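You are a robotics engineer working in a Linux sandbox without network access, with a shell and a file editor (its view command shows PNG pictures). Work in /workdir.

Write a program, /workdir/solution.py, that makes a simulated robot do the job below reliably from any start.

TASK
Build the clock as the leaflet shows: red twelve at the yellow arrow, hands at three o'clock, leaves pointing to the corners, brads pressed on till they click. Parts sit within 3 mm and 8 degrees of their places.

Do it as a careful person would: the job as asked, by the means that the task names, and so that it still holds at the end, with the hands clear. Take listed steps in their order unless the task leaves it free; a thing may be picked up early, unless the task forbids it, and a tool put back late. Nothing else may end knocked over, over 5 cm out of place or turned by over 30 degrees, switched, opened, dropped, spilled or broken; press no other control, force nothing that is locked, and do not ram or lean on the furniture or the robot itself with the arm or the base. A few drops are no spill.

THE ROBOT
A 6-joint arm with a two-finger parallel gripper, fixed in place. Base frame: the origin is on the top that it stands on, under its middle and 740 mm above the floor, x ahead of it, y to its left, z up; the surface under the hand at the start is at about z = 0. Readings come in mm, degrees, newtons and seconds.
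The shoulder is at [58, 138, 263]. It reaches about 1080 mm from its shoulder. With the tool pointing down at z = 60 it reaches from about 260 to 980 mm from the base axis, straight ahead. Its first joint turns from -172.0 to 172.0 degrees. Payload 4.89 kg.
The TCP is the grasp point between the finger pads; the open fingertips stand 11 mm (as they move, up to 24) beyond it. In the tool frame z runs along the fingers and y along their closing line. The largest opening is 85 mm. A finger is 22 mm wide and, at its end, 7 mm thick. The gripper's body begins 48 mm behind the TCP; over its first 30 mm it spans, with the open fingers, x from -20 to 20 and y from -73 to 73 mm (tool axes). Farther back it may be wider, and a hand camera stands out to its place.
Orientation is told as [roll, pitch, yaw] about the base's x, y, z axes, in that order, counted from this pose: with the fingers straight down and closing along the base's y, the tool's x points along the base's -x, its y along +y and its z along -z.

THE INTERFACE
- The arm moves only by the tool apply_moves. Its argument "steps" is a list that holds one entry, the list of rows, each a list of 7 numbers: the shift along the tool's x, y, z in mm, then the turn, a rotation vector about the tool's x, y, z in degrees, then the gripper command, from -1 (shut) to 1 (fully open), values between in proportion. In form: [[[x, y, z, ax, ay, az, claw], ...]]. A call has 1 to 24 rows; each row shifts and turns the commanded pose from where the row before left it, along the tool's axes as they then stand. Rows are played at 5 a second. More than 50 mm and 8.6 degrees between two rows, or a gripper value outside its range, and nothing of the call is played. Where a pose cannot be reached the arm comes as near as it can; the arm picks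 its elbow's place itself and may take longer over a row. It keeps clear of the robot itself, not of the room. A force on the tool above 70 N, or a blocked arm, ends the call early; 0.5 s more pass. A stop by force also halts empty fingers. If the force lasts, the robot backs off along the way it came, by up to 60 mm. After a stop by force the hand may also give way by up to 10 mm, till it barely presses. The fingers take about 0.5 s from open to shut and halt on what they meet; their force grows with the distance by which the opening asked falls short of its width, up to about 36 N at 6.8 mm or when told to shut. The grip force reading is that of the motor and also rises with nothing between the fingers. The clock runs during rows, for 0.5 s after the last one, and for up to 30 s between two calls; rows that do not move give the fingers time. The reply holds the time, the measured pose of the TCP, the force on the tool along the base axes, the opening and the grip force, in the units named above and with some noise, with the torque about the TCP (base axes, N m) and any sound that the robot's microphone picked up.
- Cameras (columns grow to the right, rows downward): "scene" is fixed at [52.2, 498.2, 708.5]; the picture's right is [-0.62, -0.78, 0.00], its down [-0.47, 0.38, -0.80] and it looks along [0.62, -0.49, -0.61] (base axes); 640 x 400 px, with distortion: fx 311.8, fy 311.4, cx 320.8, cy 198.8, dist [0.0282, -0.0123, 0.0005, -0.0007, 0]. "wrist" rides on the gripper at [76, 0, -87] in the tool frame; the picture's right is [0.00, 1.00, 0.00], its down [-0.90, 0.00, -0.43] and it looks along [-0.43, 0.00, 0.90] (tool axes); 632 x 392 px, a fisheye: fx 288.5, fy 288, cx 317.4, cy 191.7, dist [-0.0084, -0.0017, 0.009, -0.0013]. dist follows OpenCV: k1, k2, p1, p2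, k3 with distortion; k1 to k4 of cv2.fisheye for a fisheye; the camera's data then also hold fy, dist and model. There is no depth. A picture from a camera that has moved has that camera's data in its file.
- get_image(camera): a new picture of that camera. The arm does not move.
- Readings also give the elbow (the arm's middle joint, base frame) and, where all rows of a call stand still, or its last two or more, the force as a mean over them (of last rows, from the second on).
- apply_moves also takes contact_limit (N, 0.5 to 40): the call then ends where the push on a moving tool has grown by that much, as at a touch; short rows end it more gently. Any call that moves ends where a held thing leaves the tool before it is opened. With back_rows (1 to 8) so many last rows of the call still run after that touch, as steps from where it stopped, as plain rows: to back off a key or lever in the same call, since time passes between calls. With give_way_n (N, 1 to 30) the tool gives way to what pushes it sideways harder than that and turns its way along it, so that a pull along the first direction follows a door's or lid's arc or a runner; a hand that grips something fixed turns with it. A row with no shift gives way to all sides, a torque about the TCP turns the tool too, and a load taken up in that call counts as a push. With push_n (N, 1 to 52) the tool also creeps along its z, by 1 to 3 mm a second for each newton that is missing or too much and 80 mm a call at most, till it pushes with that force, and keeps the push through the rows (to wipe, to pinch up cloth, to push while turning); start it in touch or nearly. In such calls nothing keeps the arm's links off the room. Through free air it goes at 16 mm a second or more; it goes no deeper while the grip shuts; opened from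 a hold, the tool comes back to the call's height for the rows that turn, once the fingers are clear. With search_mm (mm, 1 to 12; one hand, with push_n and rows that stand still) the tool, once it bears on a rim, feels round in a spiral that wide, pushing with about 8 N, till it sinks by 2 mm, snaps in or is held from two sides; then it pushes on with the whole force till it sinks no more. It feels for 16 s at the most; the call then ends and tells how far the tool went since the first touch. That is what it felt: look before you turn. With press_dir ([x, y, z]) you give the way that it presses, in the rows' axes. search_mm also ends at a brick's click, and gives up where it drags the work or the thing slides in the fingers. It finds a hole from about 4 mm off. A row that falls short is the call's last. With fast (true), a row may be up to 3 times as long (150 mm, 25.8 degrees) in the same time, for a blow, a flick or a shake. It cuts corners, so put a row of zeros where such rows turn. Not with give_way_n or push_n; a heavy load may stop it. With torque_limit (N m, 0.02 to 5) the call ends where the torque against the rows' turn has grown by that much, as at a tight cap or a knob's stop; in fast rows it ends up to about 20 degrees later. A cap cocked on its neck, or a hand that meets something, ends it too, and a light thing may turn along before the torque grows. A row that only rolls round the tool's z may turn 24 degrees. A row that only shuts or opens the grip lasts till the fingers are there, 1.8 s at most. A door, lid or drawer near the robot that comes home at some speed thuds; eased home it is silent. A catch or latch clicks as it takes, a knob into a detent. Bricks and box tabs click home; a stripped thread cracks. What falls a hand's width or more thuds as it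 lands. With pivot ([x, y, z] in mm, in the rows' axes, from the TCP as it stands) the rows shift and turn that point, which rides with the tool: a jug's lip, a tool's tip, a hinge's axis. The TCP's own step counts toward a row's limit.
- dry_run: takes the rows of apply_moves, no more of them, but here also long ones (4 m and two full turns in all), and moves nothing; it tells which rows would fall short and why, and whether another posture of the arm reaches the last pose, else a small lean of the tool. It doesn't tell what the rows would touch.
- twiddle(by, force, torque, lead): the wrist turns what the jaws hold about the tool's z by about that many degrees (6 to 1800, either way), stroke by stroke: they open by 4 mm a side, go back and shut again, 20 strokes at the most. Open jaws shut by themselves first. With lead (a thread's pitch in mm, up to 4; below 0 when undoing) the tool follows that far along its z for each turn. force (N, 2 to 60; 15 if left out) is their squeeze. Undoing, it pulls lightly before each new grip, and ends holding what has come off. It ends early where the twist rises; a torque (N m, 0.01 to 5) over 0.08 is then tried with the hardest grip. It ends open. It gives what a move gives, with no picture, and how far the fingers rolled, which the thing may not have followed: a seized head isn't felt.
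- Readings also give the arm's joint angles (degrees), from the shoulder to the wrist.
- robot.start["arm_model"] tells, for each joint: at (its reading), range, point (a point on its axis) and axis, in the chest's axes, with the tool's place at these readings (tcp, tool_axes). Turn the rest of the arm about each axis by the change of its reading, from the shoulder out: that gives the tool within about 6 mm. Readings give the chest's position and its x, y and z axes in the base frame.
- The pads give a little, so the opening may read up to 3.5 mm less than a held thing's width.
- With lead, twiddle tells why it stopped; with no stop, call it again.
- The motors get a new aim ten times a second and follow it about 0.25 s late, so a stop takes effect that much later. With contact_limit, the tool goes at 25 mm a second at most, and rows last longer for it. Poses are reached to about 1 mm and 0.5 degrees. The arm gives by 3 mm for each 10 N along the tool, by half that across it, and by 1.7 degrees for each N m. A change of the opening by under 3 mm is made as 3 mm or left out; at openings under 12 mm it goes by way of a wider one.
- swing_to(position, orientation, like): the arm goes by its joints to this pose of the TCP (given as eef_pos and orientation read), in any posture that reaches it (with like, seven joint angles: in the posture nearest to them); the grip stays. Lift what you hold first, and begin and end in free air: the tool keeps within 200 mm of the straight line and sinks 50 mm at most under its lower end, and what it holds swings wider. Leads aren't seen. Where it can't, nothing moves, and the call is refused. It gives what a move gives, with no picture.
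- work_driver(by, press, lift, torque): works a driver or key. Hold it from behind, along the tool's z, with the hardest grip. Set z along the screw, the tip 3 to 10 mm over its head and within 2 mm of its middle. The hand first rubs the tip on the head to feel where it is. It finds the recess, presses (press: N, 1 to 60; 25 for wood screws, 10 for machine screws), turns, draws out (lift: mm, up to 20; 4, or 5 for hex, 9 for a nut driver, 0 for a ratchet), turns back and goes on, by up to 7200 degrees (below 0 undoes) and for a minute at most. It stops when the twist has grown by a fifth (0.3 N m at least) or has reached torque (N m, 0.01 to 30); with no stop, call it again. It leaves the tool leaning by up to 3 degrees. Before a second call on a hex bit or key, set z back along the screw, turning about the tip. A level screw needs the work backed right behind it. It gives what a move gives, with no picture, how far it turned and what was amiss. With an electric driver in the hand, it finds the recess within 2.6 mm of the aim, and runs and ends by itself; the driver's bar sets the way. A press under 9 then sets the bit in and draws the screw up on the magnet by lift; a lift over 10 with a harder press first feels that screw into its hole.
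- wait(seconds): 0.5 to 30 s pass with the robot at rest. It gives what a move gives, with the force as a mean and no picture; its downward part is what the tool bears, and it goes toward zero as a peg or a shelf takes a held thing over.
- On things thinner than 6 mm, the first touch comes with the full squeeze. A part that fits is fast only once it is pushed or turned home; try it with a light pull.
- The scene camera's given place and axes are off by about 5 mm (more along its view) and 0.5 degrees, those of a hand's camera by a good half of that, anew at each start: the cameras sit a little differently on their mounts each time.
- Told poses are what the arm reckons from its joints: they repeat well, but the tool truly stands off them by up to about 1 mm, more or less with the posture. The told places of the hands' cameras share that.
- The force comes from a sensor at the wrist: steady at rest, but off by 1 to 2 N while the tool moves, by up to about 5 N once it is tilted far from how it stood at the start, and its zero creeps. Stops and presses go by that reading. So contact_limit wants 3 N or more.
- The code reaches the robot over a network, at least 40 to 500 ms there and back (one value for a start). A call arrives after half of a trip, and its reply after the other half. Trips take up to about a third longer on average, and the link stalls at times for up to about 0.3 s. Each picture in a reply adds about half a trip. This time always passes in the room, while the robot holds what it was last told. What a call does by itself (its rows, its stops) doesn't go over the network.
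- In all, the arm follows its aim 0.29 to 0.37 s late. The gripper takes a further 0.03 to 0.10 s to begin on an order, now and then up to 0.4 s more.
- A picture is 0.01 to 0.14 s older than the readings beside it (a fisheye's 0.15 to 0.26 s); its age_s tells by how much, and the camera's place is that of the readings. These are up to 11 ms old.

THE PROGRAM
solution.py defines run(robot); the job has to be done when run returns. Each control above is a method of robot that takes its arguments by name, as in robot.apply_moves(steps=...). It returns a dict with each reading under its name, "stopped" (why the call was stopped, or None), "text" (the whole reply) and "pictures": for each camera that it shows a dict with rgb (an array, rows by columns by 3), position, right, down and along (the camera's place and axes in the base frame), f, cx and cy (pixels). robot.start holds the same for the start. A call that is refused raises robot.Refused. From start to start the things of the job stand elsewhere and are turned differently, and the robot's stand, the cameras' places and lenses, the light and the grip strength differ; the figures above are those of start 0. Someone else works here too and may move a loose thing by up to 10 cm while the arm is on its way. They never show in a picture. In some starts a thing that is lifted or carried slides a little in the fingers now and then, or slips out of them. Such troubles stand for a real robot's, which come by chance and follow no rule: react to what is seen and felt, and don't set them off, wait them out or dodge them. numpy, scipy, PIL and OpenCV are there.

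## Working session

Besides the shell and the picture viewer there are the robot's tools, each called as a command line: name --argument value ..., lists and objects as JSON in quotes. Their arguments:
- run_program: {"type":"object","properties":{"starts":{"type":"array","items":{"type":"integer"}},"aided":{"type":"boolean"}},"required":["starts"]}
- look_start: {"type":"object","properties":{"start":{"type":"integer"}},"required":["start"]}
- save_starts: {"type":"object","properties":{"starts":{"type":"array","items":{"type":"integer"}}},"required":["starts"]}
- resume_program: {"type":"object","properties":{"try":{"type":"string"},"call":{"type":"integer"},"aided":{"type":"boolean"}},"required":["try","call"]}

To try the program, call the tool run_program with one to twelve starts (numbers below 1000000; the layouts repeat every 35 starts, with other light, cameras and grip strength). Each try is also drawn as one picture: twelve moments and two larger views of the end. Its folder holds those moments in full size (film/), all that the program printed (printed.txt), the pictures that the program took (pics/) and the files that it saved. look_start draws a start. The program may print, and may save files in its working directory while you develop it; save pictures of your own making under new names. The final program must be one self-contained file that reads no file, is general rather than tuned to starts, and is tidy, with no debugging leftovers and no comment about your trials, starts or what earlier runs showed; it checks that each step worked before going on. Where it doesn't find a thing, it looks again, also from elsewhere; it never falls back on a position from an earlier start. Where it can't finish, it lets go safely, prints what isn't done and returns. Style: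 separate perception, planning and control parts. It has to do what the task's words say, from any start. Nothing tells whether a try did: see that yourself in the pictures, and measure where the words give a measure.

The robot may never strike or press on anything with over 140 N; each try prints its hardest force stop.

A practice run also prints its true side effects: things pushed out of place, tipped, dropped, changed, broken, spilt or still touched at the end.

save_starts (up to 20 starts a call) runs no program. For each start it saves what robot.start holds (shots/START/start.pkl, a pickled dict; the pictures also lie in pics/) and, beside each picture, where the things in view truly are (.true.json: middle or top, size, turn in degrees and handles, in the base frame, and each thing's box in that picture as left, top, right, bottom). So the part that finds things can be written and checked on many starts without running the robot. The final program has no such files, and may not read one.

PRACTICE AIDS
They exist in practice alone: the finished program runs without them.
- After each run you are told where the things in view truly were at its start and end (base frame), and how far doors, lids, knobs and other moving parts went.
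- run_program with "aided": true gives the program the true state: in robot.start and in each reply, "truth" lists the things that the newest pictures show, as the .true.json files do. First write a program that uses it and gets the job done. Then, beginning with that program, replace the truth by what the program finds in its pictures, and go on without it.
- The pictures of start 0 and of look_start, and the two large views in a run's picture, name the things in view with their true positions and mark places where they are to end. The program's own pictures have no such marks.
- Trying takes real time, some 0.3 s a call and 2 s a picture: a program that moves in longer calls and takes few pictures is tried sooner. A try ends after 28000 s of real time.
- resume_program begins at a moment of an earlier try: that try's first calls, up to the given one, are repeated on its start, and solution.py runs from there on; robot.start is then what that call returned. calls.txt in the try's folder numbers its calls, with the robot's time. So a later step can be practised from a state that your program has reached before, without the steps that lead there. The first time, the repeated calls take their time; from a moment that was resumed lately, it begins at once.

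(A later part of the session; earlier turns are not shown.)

```bash
cd /workdir && cat src/n_builder.py src/z_run.py src/k_arm.py
```

```text
# ======================================================================================
# The job: taking each part to its seat, and checking it there.
# ======================================================================================

def first(options):
    return next(iter(options), None)


class Hold:
    """A part in the jaws: the tool's pose in its frame, its width there, and the opening under
    which the jaws can no longer have it as they took it."""

    def __init__(self, part, grasp, width, least):
        self.part, self.grasp, self.width, self.least = part, grasp, width, least


class Builder:
    """Builds the clock seat by seat; what goes wrong in a step is looked at and tried again."""

    TRIES = 16
    PRESSES = (15, 28, 40, 52)
    BACK = pose(-GraspPlanner.APPROACH * Z)

    def __init__(self, scout):
        self.scout, self.arm, self.scene = scout, scout.arm, scout.scene
        self.grasps, self.hold = GraspPlanner(scout.planner), None

    def vacant(self):
        return [seat for seat in SEATS if all(part.seat is not seat for part in self.scene.parts)]

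    def build(self):
        """Fills the seats in order, then puts right whatever the last look finds amiss."""
        for _ in range(5):
            for seat in self.vacant():
                self.fill(seat)
            amiss = self.audit()
            if not amiss:
                return
            self.put_right(amiss[0])
        raise Trouble(f"the {amiss[0].kind.name} does not sit as it should")

    def withdraw(self):
        """Sets down what the jaws may still hold, and takes the hand up and clear."""
        arm = self.arm
        if self.hold is not None:
            with contextlib.suppress(Trouble):
                self.set_down(self.hold)
        arm.lift(max(0, 120 - arm.tool[2, 3]))
        arm.set_opening(WIDEST)

    def fill(self, seat):
        """Puts a part into the seat, trying again in other ways if that doesn't work."""
        for _ in range(self.TRIES):
            part = self.scout.find(seat)
            if part is None:
                raise Trouble(f"no loose {seat.kind.name} is to be found")
            try:
                if self.put_in(part, seat):
                    part.seat = seat
                    return
            except Trouble as trouble:
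                part.troubles += 1
                print(f"{seat.name}: {trouble}")
        raise Trouble(f"the {seat.name} could not be put in place")

    def put_in(self, part, seat):
        """Takes the part to its seat, or a step toward that; True once it sits there."""
        scene, clicks = self.scene, self.arm.clicks
        if not scene.sits(part, seat):
            transfer = self.plan(part, seat) if len(part.failed) < 3 else None
            if transfer is None:
                self.rearrange(part)
                return False
            self.assemble(self.take(part, transfer), seat, transfer)
        self.confirm(part, seat)
        for _ in range(2):
            if scene.is_home(part, seat) and not scene.sits(part, seat) and self.turn_round(part, seat):
                self.confirm(part, seat)
        if part.kind is BRAD and scene.sits(part, seat) and self.arm.clicks == clicks:
            self.snap(part)
        return scene.sits(part, seat)

    def plan(self, part, seat):
        """The move into the seat; a sprig that can't go in as it belongs goes in turned at first."""
        space = map_of(self.scene, part)
        goals = (Assembling(seat, self.scene.plaque, swing)
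                 for swing in ((0, 45, 75) if part.kind is SPRIG else (0,)))
        return first(transfer for goal in goals for transfer in self.grasps.transfers(part, goal, space))

    # ---- taking, carrying and setting down --------------------------------------------

    def grip(self, part, transfer):
        """Measures a part once more from close by, and shuts the jaws on it."""
        arm, scene, width = self.arm, self.scene, transfer.width
        space, planned = map_of(scene), part.pose @ transfer.grasp
        note("take", part.kind.name, part.pose[:3, 3], part.tilt, "w", width, transfer.gap, "tilt", angle(planned[:3, 2], -Z), angle((transfer.goal @ transfer.grasp)[:3, 2], -Z), "tip", apply(transfer.grasp, fingertip(width) * Z), "short", transfer.short)
        self.scout.set_opening(width + 2 * transfer.gap, space)
        if not self.scout.travel(planned @ self.BACK, space):
            part.failed.append(planned)
            raise Trouble("the hand found no way to the part")
        part.doubted = not (scene.measure(part, self.scout.picture()) or part.doubted)
        if part.doubted:
            self.scout.review(part)
            raise Trouble("the part does not seem to lie as it did")
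        tool = part.pose @ transfer.grasp
        note("measured", tool[:3, 3] - planned[:3, 3], turn_between(planned, tool), truth(part.kind, part.pose))
        arrived = arm.reach(tool, 5, contact_limit=4) or distance(arm.tool, tool) < 1.5
        grasp = transfer.grasp @ pose(apply(invert(tool), arm.tool[:3, 3]) * (1, 0, 1))
        asked = part.kind.squeezed(width)
        narrowest = asked - 1 if part.kind.is_soft else width - 6
        gripped = arrived and arm.set_opening(asked) and arm.holds(narrowest) and arm.opening < width + 2
        note("grip", arm.opening, arm.reply["finger_force"], apply(invert(tool), arm.tool[:3, 3]))
        if not gripped:
            part.failed.append(planned)
            self.let_go(width if arrived else arm.opening - 2 * GraspPlanner.RELEASE_GAP)
            self.scout.review(part)
            raise Trouble("the jaws did not close on the part as planned")
        self.hold = Hold(part, grasp, width, arm.opening - 4.5)
        return self.hold

    def take(self, part, transfer):
        """Grips a part and lifts it clear."""
        hold, corners = self.grip(part, transfer), apply(part.pose, part.kind.corners)
        self.arm.lift(10 + max(0, map_of(self.scene, part).at(corners, 3).max() - corners[:, 2].min()))
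        part.close_views = []
        self.check(hold)
        return hold

    def check(self, hold):
        """If the part has left the jaws, looks for it."""
        if not self.arm.holds(hold.least):
            self.scene.parts.remove(hold.part)
            self.hold = None
            self.scout.search_near(self.arm.tool[:3, 3])
            raise Trouble("the part has slipped out of the fingers")

    def carry(self, hold, goal, space):
        """Takes the held part to a pose; False if there is no way."""
        load = apply(invert(hold.grasp), hold.part.kind.corners)
        arrived = self.scout.travel(goal @ hold.grasp, space, 9, load)
        self.check(hold)
        return arrived

    def let_go(self, width):
        self.hold = None
        self.arm.set_opening(width + 2 * GraspPlanner.RELEASE_GAP)
        self.arm.move([self.arm.tool @ self.BACK], 12)

    def set_down(self, hold, transfer=None):
        """Sets the held part down on a free spot, and looks how it has come to lie."""
        arm, part, space = self.arm, hold.part, map_of(self.scene, hold.part)
        others = (other for goal in self.grasps.resting_places(part, self.scene.mat, space)
                  for other in self.grasps.deliveries(hold.grasp, hold.width, goal, space))
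        for transfer in itertools.chain(filter(None, [transfer]), others):
            if self.carry(hold, shifted(transfer.goal, (transfer.short + 16) * Z), space):
                arm.feel_to(shifted(arm.tool, -(16 if transfer.short else 19) * Z))
                break
        else:
            arm.feel_to(shifted(arm.tool, -arm.tool[2, 3] * Z), 4)
        part.pose, part.failed = arm.tool @ invert(hold.grasp), []
        note("set down", part.pose[:3, 3], part.tilt)
        self.let_go(hold.width)
        self.scout.review(part)

    def rearrange(self, part):
        """Gets a part that can't go straight to its seat to lie better: sets it down elsewhere,
        more nearly upright, or clears its neighbours away, or else pushes one of them aside."""
        crowd = sorted((other for other in self.scene.parts if other.seat is None
                        and other.covers(part.middle, part.kind.radius + 25)),
                       key=lambda other: distance(other.pose, part.pose))
        for move in (self.lay_better, self.shove):
            for other in crowd:
                if move(other):
                    return
        part.failed = []
        self.scout.review(part)
        raise Trouble("there is no way to grip the part")

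    def lay_better(self, part):
        """Moves a part to a free spot of the mat; False if there is no grasp for that."""
        space = map_of(self.scene, part)
        transfer = len(part.failed) < 5 and first(
            transfer for goal in self.grasps.resting_places(part, self.scene.mat, space)
            for transfer in self.grasps.transfers(part, goal, space))
        if transfer:
            self.set_down(self.take(part, transfer), transfer)
        return bool(transfer)

    def shove(self, part):
        """Pushes a part to a handier spot with the shut fingertips; False if there is no room."""
        arm, space = self.arm, map_of(self.scene)
        for start, end in itertools.islice(self.grasps.shoves(part, space, map_of(self.scene, part)), 4):
            self.scout.set_opening(0, space)
            if self.scout.travel(start @ self.BACK, space) and arm.reach(start, 5, contact_limit=4):
                arm.feel_to(end, 4)
                note("shove", start[:3, 3], end[:3, 3], arm.tool[:3, 3])
                way = unit((end - start)[:3, 3])
                part.pose = shifted(part.pose, max(0, GraspPlanner.SHOVE - distance(arm.tool, end)) * way)
                part.failed = []
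                arm.move([shifted(arm.tool, -4 * way), shifted(arm.tool, 30 * Z - 4 * way)], 12)
                self.scout.review(part)
                return True
        return False

    # ---- seating -----------------------------------------------------------------------

    def assemble(self, hold, seat, transfer):
        """Brings the held part into its seat and lets go, or else sets it down.

        A sprig goes in as it has come to lie in the jaws, since the fingers have little room."""
        scene, part = self.scene, hold.part
        home = invert(scene.plaque) @ transfer.goal
        planned = home @ hold.grasp
        for attempt, aside in enumerate((0, 0, 1.8, -1.8, 3.4, -3.4)):
            if not self.hover(hold, seat, home, attempt > 0):
                break
            if part.kind is SPRIG:
                home = pose(home[:3, 3], turn(Z, heading((planned @ invert(hold.grasp))[:3, 0])))
            tool = scene.plaque @ home @ hold.grasp
            engaged = self.lower(hold, seat, shifted(tool, aside * unit(tool[:3, 0] * (1, 1, 0))))
            if engaged or not self.arm.holds(hold.least):
                part.pose = scene.plaque @ home
                return self.let_go(hold.width)
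            self.arm.lift(8)
        self.set_down(hold)
        raise Trouble("the part did not go into its seat")

    def hover(self, hold, seat, home, wary):
        """Brings the held part over its seat, and measures both; False if that doesn't work.

        The first look is from above all posts, in case the plaque has been moved."""
        scene, kind = self.scene, hold.part.kind
        heights = [seat.entry + 10]
        if distance(self.arm.tool, scene.plaque @ home @ hold.grasp) > seat.entry + 20:
            heights.insert(0, max(heights[0], 62 - seat.pose[2, 3]))
        for height in heights:
            for _ in range(3):
                if not self.carry(hold, shifted(scene.plaque @ home, height * Z), map_of(scene, hold.part)):
                    return False
                view = self.scout.picture()
                if scene.follow_plaque([view], [apply(view.tool @ invert(hold.grasp), kind.solid)]):
                    break
                self.scout.find_plaque_again()
            else:
                return False
        note("before", truth(kind, view.tool @ invert(hold.grasp), view.tool))
        grasp = scene.in_hand(kind, view, hold.grasp, hold.width, wary)
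        hold.grasp = hold.grasp if grasp is None else grasp
        note("after ", truth(kind, view.tool @ invert(hold.grasp), view.tool))
        return grasp is not None

    def lower(self, hold, seat, tool):
        """Lowers the tool nearly to this pose, as the fingers allow; True if the part engages.

        A part that has entered but rubs is pushed on a little."""
        arm = self.arm
        low = max(1.6, self.grasps.shortfalls(tool[None], hold.width, map_of(self.scene, hold.part))[0])
        arm.reach(shifted(tool, (seat.entry + 4) * Z), 5, contact_limit=4)
        note("above", (arm.tool - tool)[:2, 3])
        for _ in range(3):
            arm.feel_to(shifted(arm.tool, (tool[2, 3] + low - arm.tool[2, 3]) * Z))
            height = arm.tool[2, 3] - tool[2, 3]
            note("height", height, low, arm.reply["force"])
            if not max(low + 2, seat.entry / 2) < height < seat.entry - 2.3:
                break
        return height < np.clip(low + 2, seat.entry - 7, seat.entry - 2.5)

    def confirm(self, part, seat):
        """Measures a part that should be in its seat; if it isn't there, looks for it."""
        scene, scout = self.scene, self.scout
        views = [scout.picture()]
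        scene.follow_plaque(views, [part.solid])
        seen = scene.on_seat(part, seat, views)
        if seen.quality < SURE or not scene.sits(seen, seat):
            views = scout.look_round(part.middle, 135 + part.kind.radius / 2)
            seen = scene.on_seat(part, seat, views)
        note("seated", truth(part.kind, seen.pose), truth(part.kind, scene.plaque @ seat.pose))
        if seen.quality < LIKELY:
            scout.review(part)
            raise Trouble("the part is not in its seat")
        part.pose, part.close_views, part.failed = seen.pose, views, []

    def snap(self, brad):
        """Presses a brad with the shut fingertips, harder and harder, until it clicks."""
        arm, space, clicks = self.arm, map_of(self.scene), self.arm.clicks
        top = np.array([*brad.pose[:2, 3], brad.solid[..., 2].max()])
        self.scout.set_opening(0, space)
        for swing in (0, 45, -45, 90, -90):
            tool = tool_pose(top + fingertip(0) * Z, yaw_of(arm.tool) + swing)
            if self.grasps.workable(tool[None], space, 0)[0] and self.scout.travel(shifted(tool, 10 * Z), space, 5):
                arm.feel_to(shifted(tool, -3 * Z))
                for force in self.PRESSES:
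                    if arm.clicks == clicks:
                        arm.press(force)
                        note("press", force, arm.tool[2, 3] - tool[2, 3])
                arm.lift(30)
                break
        if arm.clicks == clicks:
            raise Trouble("the brad did not click")

    # ---- the last look -----------------------------------------------------------------

    def audit(self):
        """Looks at the parts that later work may have disturbed; gives those that sit badly."""
        scene, amiss = self.scene, []
        for seats in AUDITS:
            middle = np.mean([(scene.plaque @ seat.pose)[:3, 3] for seat in seats], axis=0)
            views = self.scout.look_round(middle, 165)
            scene.follow_plaque(views)
            for part in [part for part in scene.parts if part.seat in seats]:
                seen = scene.on_seat(part, part.seat, views)
                note("audit", part.seat.name, truth(part.kind, seen.pose))
                if seen.quality > LIKELY and scene.sits(seen, part.seat):
                    part.pose = seen.pose
                else:
                    amiss.append(part)
        return amiss

    def put_right(self, part):
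        """Turns a clock hand to its hour, or marks a flower or sprig to be seated anew."""
        if part.kind in (HOUR_HAND, MINUTE_HAND):
            part.pose = self.scene.on_seat(part, part.seat, self.scout.look_round(part.middle, 150)).pose
            self.turn_round(part, part.seat)
        elif part.kind.has_stem:
            part.seat = None
            self.scout.review(part)

    def turn_round(self, part, seat):
        """Turns a part in its seat the way that it has to point; False if that can't be done."""
        if part.kind is SPRIG:
            return self.turn_sprig(part, seat)
        return part.kind is not RING and self.turn_hand(part, seat)

    def turn_sprig(self, sprig, seat):
        """Takes a sprig by its hub and turns it in its eyelet."""
        scene, space = self.scene, map_of(self.scene, sprig)
        transfer = first(self.grasps.transfers(sprig, Turning(seat, scene.plaque), space))
        if transfer is None:
            return False
        hold = self.grip(sprig, transfer)
        askew, raised = scene.askew(sprig, seat), shifted(self.arm.tool, max(1, transfer.short) * Z)
        arc = turns_about(sprig.pose[:3, 3], np.linspace(0, -askew, 2 + int(abs(askew) / 6)))
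        self.arm.move(arc @ raised, 4, contact_limit=6)
        note("turned sprig", askew, transfer.short, self.arm.reply["force"])
        sprig.pose = self.arm.tool @ invert(hold.grasp)
        self.let_go(hold.width)
        return True

    def turn_hand(self, hand, seat):
        """Takes the blade of a clock hand between the fingertips and swings it to its hour."""
        arm, space = self.arm, map_of(self.scene, hand)
        home, askew = self.scene.plaque @ seat.pose, self.scene.askew(hand, seat)
        along = max(26, hand.kind.corners[:, 1].max() - 15)
        for side in (0, 180):
            grasp = pose((0, along, fingertip(8) - 1), turn(Z, 90 + side) @ TOOL_DOWN)
            arc = home @ spins(np.linspace(askew, 0, 2 + int(abs(askew) / 6))) @ grasp
            self.scout.set_opening(24, space)
            if self.grasps.workable(arc, space, 24).all() and self.scout.travel(arc[0] @ self.BACK, space):
                if arm.reach(arc[0], 5, contact_limit=4):
                    arm.set_opening(15)
                    arm.move(arc, 4, contact_limit=6)
                    arm.reach(arc[-1])
                    arm.set_opening(4)
                    note("turned", askew, arm.opening, apply(invert(arc[-1]), arm.tool[:3, 3]))
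                hand.pose = home
                self.let_go(14)
                return True
        return False
def run(robot):
    scout = Scout(Arm(robot), Planner(Kinematics(robot.start)), Scene())
    builder = Builder(scout)
    try:
        scout.find_workplace()
        builder.build()
        print("The clock is built.")
    except (Trouble, robot.Refused) as trouble:
        left = ", ".join(seat.name for seat in builder.vacant()) or "nothing"
        print(f"Not finished: {trouble}. Still to be put in place: {left}.")
    builder.withdraw()
# ======================================================================================
# Control: moving the arm and the jaws.
# ======================================================================================

class Arm:
    """Plays lists of tool poses on the robot and keeps its latest readings."""

    ROWS_PER_CALL = 24
    STEP, TURN = 44.0, 7.6
    GRAIN = np.array([1, 1, 1, 0.5, 0.5, 0.5])    # the arm moves by whole multiples of these

    def __init__(self, robot):
        self.robot = robot
        self.reply, self.clicks = robot.start, 0
        self.claw = float(np.clip(2 * robot.start["opening"] / WIDEST - 1, -1, 1))

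    @property
    def tool(self):
        rotation = Rotation.from_euler("xyz", self.reply["orientation"], degrees=True)
        return pose(self.reply["eef_pos"], rotation.as_matrix() @ TOOL_DOWN)

    @property
    def opening(self):
        return self.reply["opening"]

    def holds(self, width):
        """Whether the jaws press on something that is at least this wide."""
        return self.opening > width and self.reply["finger_force"] > 1.5

    @property
    def stopped(self):
        return bool(self.reply["stopped"]) or any("out of reach" in key for key in self.reply)

    def row(self, start, goal):
        change = np.hstack([apply(invert(start), goal[:3, 3]), turn_between(start, goal)])
        return (change / self.GRAIN).round() * self.GRAIN

    def rows(self, poses, step):
        """The rows that lead from the present pose through these, each within the limits."""
        rows, start = [], self.tool
        last = start
        for goal in poses:
            count = int(max(distance(start, goal) / step,
                            np.linalg.norm(turn_between(start, goal)) / self.TURN)) + 1
            for k in range(1, count + 1):
                row = self.row(last, blend(start, goal, k / count))
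                rows.append([*row.tolist(), self.claw])
                last = last @ nudged(np.eye(4), row)
            start = goal
        return rows

    def still(self, count):
        return [[0.0] * 6 + [self.claw]] * count

    def play(self, rows, **options):
        """Plays the rows; False if the robot stopped on the way."""
        for first in range(0, len(rows), self.ROWS_PER_CALL):
            self.reply = self.robot.apply_moves(steps=[rows[first:first + self.ROWS_PER_CALL]],
                                                **options)
            self.clicks += any(sound in str(self.reply.get("heard")) for sound in ("snap", "click"))
            if self.stopped:
                return False
        return True

    def move(self, poses, step=STEP, rest=2, **options):
        return self.play(self.rows(poses, step) + self.still(rest), **options)

    def reach(self, goal, step=STEP, **options):
        """Moves straight to the goal, and then by what is still amiss."""
        for _ in range(3):
            if not self.move([goal], step, 1, **options):
                return False
            if (np.abs(apply(invert(self.tool), goal[:3, 3])) < 0.6).all():
                break
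        return True

    def lift(self, height):
        return self.move([shifted(self.tool, height * Z)], 12, 0)

    def feel_to(self, goal, step=2.5):
        """Moves slowly to the goal; True if the tool touches something on the way."""
        return not self.move([goal], step, 0, contact_limit=4)

    def press(self, force):
        """Pushes straight down with this force."""
        down = self.tool[:3, :3].T @ -Z
        self.play(self.still(6), push_n=force, press_dir=down.tolist())

    def set_opening(self, opening):
        self.claw = float(np.clip(2 * opening / WIDEST - 1, -1, 1))
        return self.play(self.still(4))

    def picture(self, camera):
        reply = self.robot.get_image(camera="wrist")
        return View(camera, reply["pictures"]["wrist"], self.tool, self.opening)
```

```bash
cd /workdir && cat src/m_scout.py src/i_grasps.py
```

```text
# ======================================================================================
# Looking about: taking the hand camera where the scene needs it.
# ======================================================================================

class Trouble(Exception):
    """A step has not worked."""


class Scout:
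    """Moves the hand about and keeps the scene up to date."""

    # Spots on and round the mat that are looked at, in a first and in a second round.
    SURVEYS = ([(x, -100) for x in (300, 120, -120, -330)]
               + [(x, 40) for x in (-420, -270, -120, 120, 270, 420)]
               + [(x, 185) for x in (420, 290, 150, 0, -150, -290, -420)],
               [(x, -200) for x in (-480, -320, -160, 0, 160, 320, 480)]
               + [(x, -30) for x in (490, 350, 200, 0, -200, -350, -490)]
               + [(x, 120) for x in (-490, -350, -210, -70, 70, 210, 350, 490)]
               + [(x, 260) for x in (430, 280, -280, -430)])

    def __init__(self, arm, planner, scene):
        self.arm, self.planner, self.scene = arm, planner, scene

    def picture(self):
        return self.arm.picture(self.scene.camera)

    def travel(self, goal, space, gap=12, load=np.zeros((0, 3))):
        """Takes the tool to the goal by a free way; False if there is none or it is cut short."""
        way = self.planner.route(self.arm.tool, goal, space, self.arm.opening, gap, load)
        return way is not None and self.arm.move(way)

    def set_opening(self, opening, space):
        """Opens or shuts the empty jaws, first rising clear of what they would sweep over."""
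        low, high = sorted([opening, self.arm.opening])
        if high - low > 2:
            swept = np.vstack([pad_points(low, (high - low) / 2), hand_points(high)])
            lack = 6 - space.clearance(self.arm.tool[None], swept, 3)[0]
            if 0 < lack < 100:
                self.arm.lift(lack + 1)
            self.arm.set_opening(opening)

    def look_at(self, target, reach, space, gap=14, wish=None, unlike=()):
        """A list with a picture of the target from about that far, or an empty one."""
        self.set_opening(WIDEST, space)
        places = self.planner.viewpoint(target, reach, space, self.arm.opening, gap, self.arm.tool,
                                        wish, unlike)
        for place in itertools.islice(places, 6):
            if self.travel(place, space, gap):
                return [self.picture()]
        return []

    def look_round(self, target, reach, gap=14):
        """Pictures of the target from two sides."""
        space = map_of(self.scene)
        views = self.look_at(target, reach, space, gap)
        return views + self.look_at(target, reach, space, gap, None, [target - v.eye for v in views])

    def overview(self):
        """Pictures of the whole table from high up."""
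        self.arm.move([shifted(self.arm.tool, (335 - self.arm.tool[2, 3]) * Z)])
        base, space, views = self.planner.kinematics.points[0] * (1, 1, 0), map_of(self.scene), []
        for bearing in (30, -10, -50):
            if self.travel(tool_pose(base + turn(Z, bearing) @ X * 420 + 335 * Z, bearing), space):
                views.append(self.picture())
        return views

    def find_workplace(self):
        """Finds the plaque and the mat, calibrates the camera on the plaque, and finds the parts."""
        scene, views = self.scene, self.overview()
        if not (scene.find_plaque(views) and scene.find_mat(views)):
            raise Trouble("the plaque and the mat are not to be seen")
        space, middle, close = map_of(scene), scene.plaque[:3, 3], []
        for yaw, back, tilt in ((-120, 87, 0), (-90, 122, 25), (-40, 122, 0), (0, 122, 30),
                                (40, 87, 0), (90, 122, 25), (120, 87, 0)):
            yaw += heading(middle)
            direction = turn(Z, yaw) @ turn(Y, -tilt) @ -Z
            if self.travel(tool_pose(middle - back * direction, yaw, direction), space, 25):
                close.append(self.picture())
        if not scene.calibrate(close):
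            raise Trouble("the camera could not be calibrated on the plaque")
        views = self.survey(self.SURVEYS[0])
        scene.find_racks(views + close)
        self.gather(views)

    def survey(self, spots):
        space, mat = map_of(self.scene), self.scene.mat
        return [view for spot in spots for view in self.look_at(
            apply(mat, (*spot, 2)), 235, space, 30, -Z + 0.15 * mat[:3, 1])]

    def gather(self, views):
        """Finds the missing parts in the pictures, and takes a closer look at doubtful ones."""
        scene = self.scene
        for part in scene.find_parts(scene.missing(), views):
            if part.kind in scene.missing() and not claimed(part.middle, scene.parts):
                scene.parts.append(part)
                self.inspect(part)

    def inspect(self, part, reach=8):
        """Measures a part afresh from two sides; if it isn't there, it is struck off the scene."""
        views = self.look_round(part.middle, 135 + part.kind.radius / 2)
        seen = self.scene.fit(part.kind, views, part.middle, reach, part)
        found = seen is not None and seen.quality > LIKELY
        if found:
            part.pose, part.quality, part.close_views = seen.pose, seen.quality, views
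        else:
            self.scene.parts.remove(part)
        return found

    def review(self, part):
        """Finds a part again that may have rolled or been pushed a little way."""
        if not self.inspect(part, 18):
            self.search_near(part.middle)

    def find_plaque_again(self):
        self.scene.find_plaque(self.overview())

    def search_near(self, point):
        """Looks for missing parts round a point."""
        self.gather(self.look_round(np.array([*point[:2], MAT_TOP]), 230, 35))

    def find(self, seat):
        """A loose part for the seat, measured well enough to plan a grasp, or None.

        One that is in the seat's way comes first, and one that has given trouble last."""
        scene, kind, surveys = self.scene, seat.kind, list(self.SURVEYS)
        place = (scene.plaque @ seat.pose)[:3, 3]
        while True:
            loose = [part for part in scene.parts if part.kind is kind and part.seat is None]
            if loose:
                part = min(loose, key=lambda part: (
                    not part.covers(place, 20), part.troubles // 2,
                    -scene.floor_at(part.middle)[0], part.tilt))
                if part.close_views or (part.tilt < 0.1 and kind is not SPRIG) or self.inspect(part):
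                    return part
                self.search_near(part.middle)
            elif surveys:
                self.gather(self.survey(surveys.pop(0)))
            else:
                return None
# ======================================================================================
# Planning: how to take a part so that it can be put where it belongs.
# ======================================================================================

def surface_points(triangles, spacing=1.5):
    count = int(np.linalg.norm(triangles - np.roll(triangles, 1, axis=1), axis=2).max() / spacing) + 2
    a, b = np.triu_indices(count + 1)
    shares = np.stack([a, b - a, count - b], axis=1) / count
    points = (shares @ triangles).reshape(-1, 3)
    return points[np.unique((points / spacing).round(), axis=0, return_index=True)[1]]


def stem_hidden(kind, tools):
    """For tool poses in a part's frame, whether the part hides its own stem from the camera."""
    triangles = kind.shape.triangles
    return kind.has_stem & hidden_behind(triangles[triangles[..., 2].min(axis=1) > -1], -8 * Z,
                                         placed_by(tools, CAMERA_PLACE[None])[:, 0])


def bearing_cost(lines, across, depth, aside):
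    """What it costs that pads which reach this deep cover only so much of the lines.

    They have to reach past a line, in the direction across it, or a round part is squeezed out."""
    cost, past = abs(aside) / 4 + 0.15 * max(0, 4 - depth), 2.6 * np.abs(across)
    for line in lines:
        length = 0.5 * len(line)
        covered = 0.5 * np.sum((line[:, 2] + past[2] < depth - 0.3)
                               & (np.abs(line[:, 0] - aside) + past[0] < 11))
        if covered < min(3.9, 0.6 * length) or depth > len(lines[0]) / 4 + 5:
            return np.inf
        cost += 0.5 * max(0, min(0.85 * length, 9) - covered)
    return cost


@functools.lru_cache(None)
def grasps_of(kind):
    """Every way to hold a part: tool poses in the part's frame, their widths and their costs."""
    surface = surface_points(kind.solid)
    poses, widths, costs = [], [], []
    for handle in kind.handles:
        centre, sides = pose(np.concatenate(handle.lines).mean(axis=0)), spins(handle.sides)
        tip = fingertip(handle.width * (0.75 if kind.is_soft else 1))
        for pitch, flip in itertools.product(np.arange(-180, 180, 6.0), (0, 180)[:1 + bool(handle.offset)]):
            level = centre @ pose(rotation=turn(Y, pitch) @ turn(Z, flip) @ TOOL_DOWN)
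            lines = [apply(invert(level), line) for line in handle.lines]
            blind = 1.8 * stem_hidden(kind, sides @ level @ pose((5 - tip) * Z))
            in_the_way = []
            for side in sides[:1] if kind.is_round else sides:
                points = apply(invert(side @ level), surface)
                out = np.abs(points[:, 1]) - handle.width / 2
                in_the_way.append(points[(out > (2 if kind.is_soft and handle.offset else 0.7)) & (out < 14)])
            for depth, aside in itertools.product(np.arange(-1.5, 12.1, 1.0), (0, -4, 4, -7.5, 7.5)):
                cost = handle.awkward + bearing_cost(lines, level[0, :3], depth, aside)
                if np.isfinite(cost):
                    free = np.resize([not np.any((np.abs(points[:, 0] - aside) < 11.8)
                                                 & (points[:, 2] < depth + 1.2))
                                      for points in in_the_way], len(sides))
                    poses.append(sides[free] @ level @ pose((aside, 0, depth - tip)))
                    widths += [handle.width] * free.sum()
                    costs.append(cost + blind[free])
    return np.concatenate(poses).astype(np.float32), np.array(widths), np.concatenate(costs)


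class Transfer:
    """A planned move of a part: the grasp in its frame, the jaws' width and the gap a side as they
    come, the part's pose at the goal, and how far above that the fingertips let it come."""

    def __init__(self, grasp, width, gap, goal, short):
        self.grasp, self.width, self.gap, self.goal, self.short = grasp, width, gap, goal, short


class Assembling:
    """The goal of putting a part into its seat, turned at most by the swing from how it belongs."""

    def __init__(self, seat, plaque, swing=0):
        self.placed, self.kind = plaque @ seat.pose, seat.kind
        swing = 165 if seat.any_turn else swing
        self.turns = turns_about(self.placed[:3, 3], range(-swing, swing + 1 + 15 * seat.any_turn, 15))
        self.most_short = seat.entry - min(0.4 * seat.entry, 7)

    def aim(self, grasps):
        """For each grasp, the part's pose at the goal and what the tool's tilt there costs."""
        goals = np.tile(self.placed, (len(grasps), 1, 1))
        if self.kind is BOBBIN:
            goals[grasps[:, 2, 2] > 0] = self.placed @ pose(2 * BOBBIN.middle, turn(X, 180))
        return goals, tilt_costs(goals @ grasps)


class Turning(Assembling):
    """The goal of turning a part round in its seat, held at the seat's axis."""

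    def aim(self, grasps):
        goals, costs = super().aim(grasps)
        off_axis = np.abs(np.sum(grasps[:, :3, 1] * grasps[:, :3, 3], axis=1))
        return goals, np.where(off_axis < 1, costs, np.inf)


class Resting:
    """The goal of setting a part down on a free spot, as nearly upright as it can lie."""

    most_short = 7.0

    def __init__(self, kind, spot):
        self.kind, self.spot, self.turns = kind, spot, turns_about(spot, range(0, 360, 15))

    def aim(self, grasps):
        pitches = np.arange(-60, 61, 6.0)
        tools = np.array([turn(Y, pitch) @ TOOL_DOWN for pitch in pitches])
        rotations = tools @ grasps[:, None, :3, :3].transpose(0, 1, 3, 2)
        ups = rotations[..., 2, :]
        amiss = np.abs(angle(np.abs(ups) if self.kind is BOBBIN else ups, Z) - self.kind.lying_tilt)
        if self.kind is SPRIG:
            amiss += 40 * np.maximum(0, -ups[..., 1])
        costs = (pitches / 40) ** 2 + np.minimum(amiss, 90) / 5 + amiss / 50
        goals = np.tile(np.eye(4), (len(grasps), 1, 1))
        goals[:, :3, :3] = rotations[np.arange(len(grasps)), costs.argmin(axis=1)]
        goals[:, :3, 3] = self.spot - goals[:, :3, :3] @ self.kind.middle
        goals[:, 2, 3] = self.spot[2] - np.min(goals[:, 2, :3] @ self.kind.corners.T, axis=1)
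        return goals, costs.min(axis=1)


def tilt_costs(tools):
    tilts, rolls = angle(tools[:, :3, 2], -Z), np.degrees(np.arcsin(np.abs(tools[:, 2, 1])))
    return np.where((tilts < 64) & (rolls < 30), (tilts / 32) ** 2 + (rolls / 12) ** 2, np.inf)


class GraspPlanner:
    """Searches the grasps of a part for the best one that works at both ends of its move."""

    APPROACH = 32.0
    RELEASE_GAP = 3.5
    SHOVE = 36.0
    # Gap a side, room round and room under the fingertips, and the cost of making do with that.
    ROOMS = ((5.5, 3, 1.8, 0), (5.5, 2, 0.9, 0.5), (4, 1, 0.9, 1.3), (2.5, 1, 0.4, 2.5))

    def __init__(self, planner):
        self.planner = planner

    def workable(self, tools, space, opening):
        """Which poses the arm can come to along the fingers, and leave straight upward."""
        good = np.ones(len(tools), bool)
        for back, up in ((0, 0), (self.APPROACH, 0), (0, 30)):
            if good.any():
                there = tools[good] @ pose(-back * Z)
                there[:, 2, 3] += up
                good[good] = self.planner.arm_clear(there, space, opening)[0]
        return good

    def rate_takes(self, tools, width, space):
        """The gap with which the fingertips fit round a part in each pose, and its cost."""
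        gaps, costs = np.zeros(len(tools)), np.full(len(tools), np.inf)
        todo = np.flatnonzero(space.clearance(tools, pad_points(width, 2.5)[::7], 0) > 0)
        for gap, margin, above, cost in self.ROOMS:
            fits = space.clearance(tools[todo], pad_points(width, gap), margin) > above
            gaps[todo[fits]], costs[todo[fits]] = gap, cost
            todo = todo[~fits]
        return gaps, costs

    def shortfalls(self, tools, width, space):
        """How far above each pose the tool has to stay for its fingertips to open freely."""
        points = pad_points(width, self.RELEASE_GAP)
        tips = points[points[:, 2] > points[:, 2].max() - 8]
        return np.maximum(0, 0.8 - space.clearance(tools, tips, 2))

    def transfers(self, part, goal, space):
        """Yields the transfers that work, about the best first, shunning grasps like failed ones."""
        grasps, widths, costs = grasps_of(part.kind)
        costs = costs + tilt_costs(part.pose @ grasps)
        for tool in part.failed:
            costs = costs + 3 * (np.einsum("nij,ij->n", (part.pose @ grasps)[:, :3, :3], tool[:3, :3]) > 2.8)
        index = np.flatnonzero(np.isfinite(costs))
        goals, goal_costs = goal.aim(grasps[index])
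        keep = np.isfinite(goal_costs)
        index, goals, costs = index[keep], goals[keep], (costs[index] + goal_costs)[keep]
        grasps, widths, gaps = grasps[index].astype(float), widths[index], np.zeros(len(index))
        for width in set(widths):
            gaps[widths == width], extra = self.rate_takes(part.pose @ grasps[widths == width],
                                                           width, space)
            costs[widths == width] += extra
        order = np.argsort(costs)[:np.isfinite(costs).sum()]
        for chunk in np.array_split(order, len(order) // 400 + 1):
            takes = part.pose @ grasps[chunk]
            shorts, totals = self.rate_leaves(goal, goals[chunk], grasps[chunk], widths[chunk], space)
            totals += (costs[chunk] + self.twist_costs(takes))[:, None]
            ranked = np.argsort(totals.min(axis=1))[:np.isfinite(totals.min(axis=1)).sum()]
            for batch in np.array_split(ranked, len(ranked) // 60 + 1):
                opening = np.max((widths + 2 * gaps)[chunk[batch]], initial=0)
                for k in batch[self.workable(takes[batch], space, opening)]:
                    n = chunk[k]
                    yield from self.best_leave(goal.turns @ goals[n], grasps[n], widths[n], gaps[n],
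                                               shorts[k], totals[k], space)

    def deliveries(self, grasp, width, goal, space):
        """Yields the transfer, if there is one, that brings a part in the jaws to the goal."""
        goals = goal.aim(grasp[None])[0]
        shorts, costs = self.rate_leaves(goal, goals, grasp[None], np.array([width]), space)
        yield from self.best_leave(goal.turns @ goals[0], grasp, width, 0, shorts[0], costs[0], space)

    def rate_leaves(self, goal, goals, grasps, widths, space):
        """For each grasp and each turn of the goal, the shortfall there and the cost."""
        leaves = goal.turns @ (goals @ grasps)[:, None]
        shorts = np.zeros(leaves.shape[:2])
        for width in set(widths):
            shorts[widths == width] = self.shortfalls(leaves[widths == width].reshape(-1, 4, 4), width,
                                                      space).reshape(-1, leaves.shape[1])
        return shorts, np.where(shorts < goal.most_short, self.twist_costs(leaves) + 0.25 * shorts, np.inf)

    def best_leave(self, goals, grasp, width, gap, shorts, costs, space):
        """A list with the transfer to the cheapest of these goals that works, or an empty one."""
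        options = np.argsort(costs)[:np.isfinite(costs).sum()]
        tools = goals[options] @ grasp
        tools[:, 2, 3] += shorts[options]
        return [Transfer(grasp, width, gap, goals[k], shorts[k])
                for k in options[self.workable(tools, space, width + 2 * self.RELEASE_GAP)][:1]]

    def twist_costs(self, tools):
        """A slight cost for turning the last joint far from the middle of its range."""
        outward = np.moveaxis(tools[..., :3, 3] - self.planner.kinematics.points[0], -1, 0)
        return (wrap(heading(outward) - yaw_of(tools)) / 200) ** 2

    def spot_costs(self, spots, part, space):
        """How cramped and how unhandy for the arm these spots on the mat's level are for a part."""
        room = sum(0.5 * (space.at(spots, round(part.kind.radius) + extra) < spots[:, 2] + 1)
                   for extra in range(6, 70, 12))
        reach = np.linalg.norm((spots - self.planner.kinematics.points[0])[:, :2], axis=1)
        return ((reach - 540) / 190) ** 2 - room, room > 0

    def resting_places(self, part, mat, space):
        """Yields a few goals on free spots of the mat: roomy, handy for the arm, near the part."""
        grid = np.array(list(itertools.product(range(-400, 401, 16), range(-150, 151, 15), [0])))
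        spots = apply(mat, grid[(np.abs(grid[:, :2]) + part.kind.radius + 10 < MAT_HALF).all(axis=1)])
        costs, free = self.spot_costs(spots, part, space)
        costs = np.where(free, costs + np.linalg.norm(spots - part.middle, axis=1) / 300, np.inf)
        for _ in range(3):
            spot = spots[costs.argmin()]
            if np.isfinite(costs.min()):
                yield Resting(part.kind, spot)
            costs[np.linalg.norm(spots - spot, axis=1) < 70] = np.inf

    def shoves(self, part, space, space_without):
        """Yields the tool's first and last pose for pushing a part aside with the shut fingertips."""
        corners = apply(part.pose, part.kind.corners)
        foot = np.array([*part.middle[:2], corners[:, 2].min()])
        ways = spins(range(0, 360, 15))[:, :3, 0]
        costs = self.spot_costs(foot + self.SHOVE * ways + MAT_TOP * Z, part, space_without)[0]
        for way in ways[np.argsort(costs)]:
            steps = np.linspace(0.2, 1, 9)[:, None] * self.SHOVE * way
            if (space_without.at(corners + steps[:, None]) > corners[:, 2] + 2).any():
                continue
            aside, rear = np.cross(Z, way), np.min((corners - foot) @ way)
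            for lean, side, back in itertools.product((0 * way, way, aside, -aside, -way), (90, -90),
                                                      (11, 18, 26)):
                start = tool_pose(foot + (rear - back) * way, heading(way) + side,
                                  0.4 * lean - Z) @ pose(-fingertip(0) * Z)
                path = np.array([shifted(start, step) for step in np.linspace(0, steps[-1] + back * way, 12)])
                lack = 1.5 - min(space.clearance(path[:1], pad_points(0), 2)[0],
                                 space_without.clearance(path, pad_points(0), 2).min())
                path[:, 2, 3] += lack
                if lack < 7 and self.workable(path[[0, -1]], space_without, 0).all():
                    yield path[0], path[-1]
                    break
```

```bash
cd /workdir && cat data.py dev_hooks.py dev_run.py mk.py ed.py lg.py; ls runs | tail -30; df -h /workdir | tail -1
```

```text
from lib import *
from crop import save,bright,grid,lab
import pickle,os,time
np.set_printoptions(suppress=True,linewidth=170,precision=2)
RUNS=['007_start5','007_start10','008_start0','008_start28','009_start56','009_start69','009_start46','009_start41','009_start50','009_start64']
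def load(r):
    o,M,T,st=pickle.load(open(f'runs/{r}/shots.pkl','rb')); cam=Camera()
    V={}
    for x in o: V.setdefault(x[0],[]).append(View(cam,*x[1:]))
    f=f'runs/{r}/cal.pkl'
    if not os.path.exists(f):
        plq=[t for t in T if t['name'].startswith('clock')][0]
        P0=pose([*plq['centre'][:2],28],turn(Z,plq['yaw']))
        def place(x,v): return invert(v.told@nudged(np.eye(4),x[6:12]))@nudged(P0,x[:6])
        x,sc=align(PLAQUE,V['cal'],place,[5,5,5,.2,.2,2,4,4,4,.5,.5,.5],(5,4,2.5,1.5,1,.5,.3,.3))
        print(r,x.round(2),round(sc,2)); cam.seat=nudged(np.eye(4),x[6:12]); P=nudged(P0,x[:6])
        pts=apply(P,np.array([(a,b,-20) for a in np.linspace(-150,150,20) for b in (-115,115)]))
        ch=np.median(np.concatenate([sampled(v.layer('chroma'),v.project(pts[v.shows(pts)])[None])[0] for v in V['cal']]),0)[:2]
        pickle.dump((cam.seat,ch,P),open(f,'wb'))
    cam.seat,cam.mat_chroma,P=pickle.load(open(f,'rb'))
    return V,M,T,P
def crop(v,P,w,n=300,draw=(),layer=None):
    P=np.array(P,float); e=v.eye; d=unit(P-e); ex=np.cross(d,Z); ex=unit(ex if np.linalg.norm(ex)>.05 else -v.pose[:3,0]); ey=np.cross(ex,d)
    a=(np.arange(n)+.5)/n*w-w/2; G=P+a[None,:,None]*ex-a[:,None,None]*ey
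    src=v.rgb if layer is None else np.dstack([(255*v.layer(l)).astype(np.uint8) for l in (layer*3)[:3]])
    im=bright(cv2.remap(src,v.project(G).astype(np.float32),None,cv2.INTER_CUBIC)).copy()
    for sh,T in draw:
        sh=getattr(sh,'shape',sh) if not isinstance(sh,np.ndarray) else sh
        Q=apply(T,sh.points[sh.visible_edges(apply(invert(T),e))[0]]) if hasattr(sh,'points') else apply(T,sh)
        Q=e+(Q-e)*(((P-e)@d)/((Q-e)@d))[:,None]-P
        for q in Q: cv2.circle(im,(int((q@ex/w+.5)*n*8-4),int((-q@ey/w+.5)*n*8-4)),7,(255,0,255),-1,cv2.LINE_AA,3)
    return im
def kind_of(name):
    return {'cream':RING,'short':HOUR_HAND,'long':MINUTE_HAND,'gold':GOLD_GEAR,'teal':TEAL_GEAR,'orange':ORANGE_GEAR,'white':WHITE_GEAR,'wooden':BOBBIN,'red':RED_FLOWER,'yellow':YELLOW_FLOWER,'blue':BLUE_FLOWER,'green':SPRIG}.get(name.split()[0])
def scene(r):
    V,M,T,P=load(r); S=Scene(); S.camera=V['cal'][0].camera
    S.plaque,S.mat,S.leaflet,S.racks,pp=pickle.load(open(f'runs/{r}/scene.pkl','rb'))
    KK={k.name:k for k in globals().values() if isinstance(k,Kind)}
    S.parts=[Part(KK[n],p,q) for n,p,q in pp]; return V,M,T,S
def nearest(vs,h,n=3): return sorted([v for v in vs if v.shows(h)[0]],key=lambda v:np.linalg.norm(v.eye-h))[:n]
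import json,glob
from dev_state_io import load_scene
def run_data(r,ck=None):
    """scene at checkpoint ck (default last) and views by call number"""
    C,L=pickle.load(open(f'runs/{r}/ck.pkl','rb')); S=load_scene(C[ck or max(C)],Scene()); V={}
    files=sorted(f for f in glob.glob(f'runs/{r}/pics/*_wrist.png') if not f.endswith('/000_wrist.png'))
    files.sort(key=lambda f:int(os.path.basename(f).split('_')[0]))
    class Lazy(dict):
        def __missing__(self,n):
            k=[x[0] for x in L].index(n); f=files[k]; p=json.load(open(f[:-3]+'json')); p['rgb']=cv2.imread(f)[...,::-1].copy()
            self[n]=View(S.camera,p,L[k][1],L[k][2]); return self[n]
    V=Lazy(); V.numbers=[x[0] for x in L]; V.C=C; return S,V
import pickle, base64, time
np.set_printoptions(suppress=True, linewidth=170, precision=2)
class Dev:
    calls=0; views=[]; start=None; verbose=False; truth=None
LOG=open('log.txt','w',buffering=1)
_print=print
def print(*a): _print(*a); _print(*a,file=LOG)
def log(*a): _print(*a,file=LOG)
def note(*a): log('   ',Dev.calls,*[round(float(x),2) if isinstance(x,(float,np.floating)) else tuple(round(float(y),2) if isinstance(y,(float,np.floating)) else y for y in x) if isinstance(x,tuple) else {k:v for k,v in x.items() if k not in BORING} if isinstance(x,dict) else x for x in a])
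BORING=('stopped','text','time_s','eef_pos','orientation','force','ft_torque','opening','finger_force','joint angles','elbow','chest position','chest axes','pictures','truth','mean force','stops so far',"joints allow a turn about the tool's z of")
class Counted:
    def __init__(self, robot):
        self._r=robot; self.start=robot.start; self.Refused=robot.Refused
    def __getattr__(self, name):
        f=getattr(self._r,name)
        def call(**k):
            Dev.calls+=1; r=f(**k)
            if r.get('truth'): Dev.truth=r['truth']['things'] if isinstance(r['truth'],dict) else r['truth']
            if name!='get_image':
                extra={a:str(b)[:150] for a,b in r.items() if a not in BORING and 'as much as was asked' not in str(b)}
                if Dev.verbose or extra:
                    log('   #%d'%Dev.calls,{a:b for a,b in k.items() if a not in('steps','press_dir')} or '',r['eef_pos'],'F',r['force'],'op',r['opening'],r['finger_force'],extra or r['stopped'] or '')
            return r
        return call
_picture=Arm.picture
def picture(self,camera):
    v=_picture(self,camera); Dev.views.append((Dev.calls,v.tool,v.opening)); v.number=Dev.calls; return v
Arm.picture=picture
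def dump_scene(S):
    return dict(plaque=S.plaque,mat=S.mat,leaflet=S.leaflet,racks=S.racks,seat=S.camera.seat,chroma=S.camera.mat_chroma,
        parts=[(p.kind.name,p.pose,p.quality,p.seat and p.seat.name) for p in S.parts])
def load_scene(d,S):
    S.plaque,S.mat,S.leaflet,S.racks,S.camera.seat,S.camera.mat_chroma=(d[k] for k in ('plaque','mat','leaflet','racks','seat','chroma'))
    KK={k.name:k for k in KINDS}; SS={s.name:s for s in SEATS}; S.parts=[]
    for n,p,q,s in d['parts']:
        S.parts.append(Part(KK[n],p,q)); S.parts[-1].seat=SS.get(s)
    return S
CKS={}
def checkpoint(name,S,arm):
    CKS[Dev.calls]=dict(dump_scene(S),name=name,claw=arm.claw,start={k:Dev.start[k] for k in ('arm_model','chest position','chest axes')})
    pickle.dump((CKS,Dev.views),open('ck.pkl','wb')); log('== #%d %s t=%.0f cpu=%.0f'%(Dev.calls,name,arm.reply['time_s'],time.process_time()))
def setup(robot):
    robot=Counted(robot); arm=Arm(robot); S=Scene(); Dev.start=robot.start
    if 'STATE' in globals():
        Dev.calls,d=pickle.loads(base64.b64decode(STATE)); load_scene(d,S); Dev.start=d['start']; arm.claw=d['claw']
    return robot,arm,Planner(Kinematics(Dev.start)),S
TN={'dial ring':'cream','hour hand':'short','minute hand':'long','bobbin':'wooden','brad':'silver','leaf sprig':'green'}
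def truth(kind,placed,tool=None):
    if not Dev.truth: return ''
    w=kind.name.split(); c=apply(placed,(kind.corners.min(0)+kind.corners.max(0))/2)
    T=[t for t in Dev.truth if t['name'].split()[0]==TN.get(kind.name,w[0])]
    if not T: return 'T:none'
    t=min(T,key=lambda t:np.linalg.norm(t['centre']-c)); d=t['centre']-c
    if tool is not None: d=d@tool[:3,:3]
    return 'T:%s yaw%+.1f tilt %d/%.0f'%(d.round(1),0 if kind.is_round and kind is not RING else wrap(t['yaw']-heading(placed[:3,0])),t['tilt'],angle(placed[:3,2],Z))
_fill,_audit=Builder.fill,Builder.audit
def fill(self,seat):
    self.arm.play(self.arm.still(1)); checkpoint(seat.name,self.scene,self.arm); return _fill(self,seat)
def audit(self):
    self.arm.play(self.arm.still(1)); checkpoint('audit',self.scene,self.arm); r=_audit(self)
    if r: print('audit',[p.seat.name for p in r])
    return r
Builder.fill,Builder.audit=fill,audit
def run(robot):
    robot,arm,P,S=setup(robot); scout=Scout(arm,P,S); B=Builder(scout)
    try:
        if S.plaque is None: scout.find_workplace()
        B.build(); print('BUILT')
    except Trouble as t: print('FAILED',t)
    finally:
        arm.play(arm.still(1)); checkpoint('end',S,arm)
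    B.withdraw()
# mk.py dev_file [run checkpoint [call]]
import sys,subprocess,pickle,base64
files=['dev_hooks.py']
if len(sys.argv)>2:
    C,_=pickle.load(open(f'runs/{sys.argv[2]}/ck.pkl','rb')); n=int(sys.argv[3])
    open('dev_state.py','w').write('STATE=%r\n'%base64.b64encode(pickle.dumps((int(sys.argv[-1]),C[n]))).decode()); files.append('dev_state.py')
subprocess.run(['./build.sh',*files,sys.argv[1]])
def sub(f,a,b):
    f='src/'+f if not f.startswith(('src/','dev')) else f
    s=open(f).read(); assert s.count(a)==1,(f,s.count(a),a); open(f,'w').write(s.replace(a,b))
def between(f,a,b,new):
    f='src/'+f if not f.startswith(('src/','dev')) else f
    s=open(f).read(); i=s.index(a); j=s.index(b,i) if b else len(s); open(f,'w').write(s[:i]+new+s[j:])
import sys,re
for r in sys.argv[1:]:
    print('==',r); name=''; b=None; seen=set()
    for l in open(f'runs/{r}/log.txt'):
        if ' take ' in l: name=l.split(' take ')[1].split('[')[0][:9]; tip=l.split('tip')[1].split('short')[0]; n=0
        if ' before ' in l: b=l.split('T:')[-1].strip()
        if ' in hand ' in l: sc=l.split()[3:5]
        if ' after ' in l:
            n+=1
            if n==1: print(l.split()[0],name,*sc,re.sub(r'\s+',' ',b),'->',re.sub(r'\s+',' ',l.split('T:')[-1].strip()))
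009_start56
009_start64
009_start69
010_start41
011_start5
012_start2
013_start2
014_start2
015_start2
016_start2
017_start2
018_start2
019_start2
020_start2
021_start2
022_start2
023_start2
024_start1
024_start10
024_start3
024_start5
025_start1
026_start0
026_start1
026_start10
026_start5
027_start5
028_start5
029_start5
030_start0
/dev/vda        252G  3.0G   79G   4% /
```

```bash
cd /workdir && cp -r src src_v27 && for r in 026_start0 026_start1 026_start10 026_start5; do grep -n -m12 -A12 "== #.* dial ring" runs/$r/log.txt | cut -c1-220 | head -14; done
```

```text
1:== #58 dial ring t=148 cpu=76
2-    58 take dial ring [317.82 -85.58   8.3 ] 0.0 w 20 5.5 tilt 0.0 0.17 tip [50.23 13.46  2.52] short 5.31
3-    62 measure 1.28 [-0.17  0.07  0.07] 0.0
4-    62 measured [ 3.87  1.   -0.3 ] [-0.    0.   -4.48] T:[ 0.3  0.4 -0. ] yaw-4.5 tilt 0/0
5-    64 grip 19.5 [-0.03 -0.02 -0.48]
6-    67 plaque 0.8 [ 0.5  -0.12 -0.15]
7-    69 plaque 0.8 [-0.26  0.08  0.24]
8-    69 before T:[-0.3 -0.1 -0. ] yaw-4.0 tilt 0/0
9-    69 in hand 0.62 0.8 [-0.03 -0.09 -0.  ] [ 0. -0.  0.]
10-    69 after  T:[-0.3 -0.  -0. ] yaw-4.0 tilt 0/0
11-    70 above [-0.67 -0.08]
12-    71 height 5.55 5.44
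13-    74 plaque 0.79 [ 0.03  0.05 -0.26]
1:== #54 dial ring t=127 cpu=61
2-    54 take dial ring [ 281.76 -120.15    8.75] 0.0 w 20 5.5 tilt 0.0 0.08 tip [45.03 26.    2.52] short 5.29
3-    57 measure 1.05 [ 0.05  0.27 -0.37] 0.0
4-    57 measured [ 0.99  0.81 -0.75] [-0.    0.   -1.13] T:[ 1.2 -0.2 -0. ] yaw-1.9 tilt 0/0
5-    59 grip 18.9 [-0.22 -0.59  0.62]
6-    62 plaque 0.83 [ 0.22  0.25 -0.09]
7-    64 plaque 0.82 [-0.09 -0.2   0.54]
8-    64 before T:[-1.6 -0.5 -0.2] yaw-2.1 tilt 0/0
9-    64 in hand 0.59 0.79 [-0.11 -0.37 -0.  ] [ 0. -0.  0.]
10-    64 after  T:[-1.5 -0.1 -0.2] yaw-2.1 tilt 0/0
11-    65 above [-0.06  0.08]
12-    66 height 6.43 5.82
13-    69 plaque 0.81 [ 0.14  0.03 -0.18]
1:== #59 dial ring t=153 cpu=60
2-    59 take dial ring [ 214.64 -285.33    8.39] 0.0 w 20 5.5 tilt 0.0 0.03 tip [-45.03 -26.     2.52] short 5.28
3-    63 measure 1.29 [-0.31  0.27 -0.03] 0.0
4-    63 measured [ 1.73 -0.57 -0.39] [-0.    0.    2.37] T:[ 0.6  0.1 -0. ] yaw+2.0 tilt 0/0
5-    67 grip 19.2 [ 0.19 -0.38  0.52]
6-    70 plaque 0.82 [ 0.01  0.03 -0.16]
7-    72 plaque 0.84 [0.38 0.1  0.21]
8-    72 before T:[-0.5 -0.7 -0.3] yaw+2.1 tilt 0/0
9-    72 in hand 0.61 0.78 [-0.05 -0.6   0.  ] [ 0. -0. -0.]
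10-    72 after  T:[-0.4 -0.1 -0.3] yaw+2.1 tilt 0/0
11-    74 above [-0.36 -0.25]
12-    75 height 5.9 5.71
13-    78 plaque 0.8 [0.   0.2  0.04]
1:== #58 dial ring t=146 cpu=66
2-    58 take dial ring [ 283.45 -119.62    8.17] 0.0 w 20 5.5 tilt 0.0 0.09 tip [50.23 13.46  2.52] short 5.32
3-    62 measure 1.3 [0.03 0.05 0.03] 0.0
4-    62 measured [ 0.19  0.1  -0.17] [-0.    0.   -0.15] T:[-0.5 -0.5 -0. ] yaw-0.9 tilt 0/0
5-    64 grip 19.2 [ 0.31 -0.02 -0.28]
6-    67 plaque 0.81 [ 0.15 -0.01 -0.24]
7-    69 plaque 0.81 [0.31 0.26 0.25]
8-    69 before T:[-0.5  0.5 -0.4] yaw-2.1 tilt 1/1
9-    69 in hand 0.68 0.84 [-0.8   0.94  0.  ] [ 0.  0. -0.]
10-    69 after  T:[ 0.3 -0.5 -0.4] yaw-2.1 tilt 1/1
11-    70 above [0.41 0.38]
12-    71 height 6.12 5.44
13-    74 plaque 0.81 [-0.18  0.12  0.01]
```

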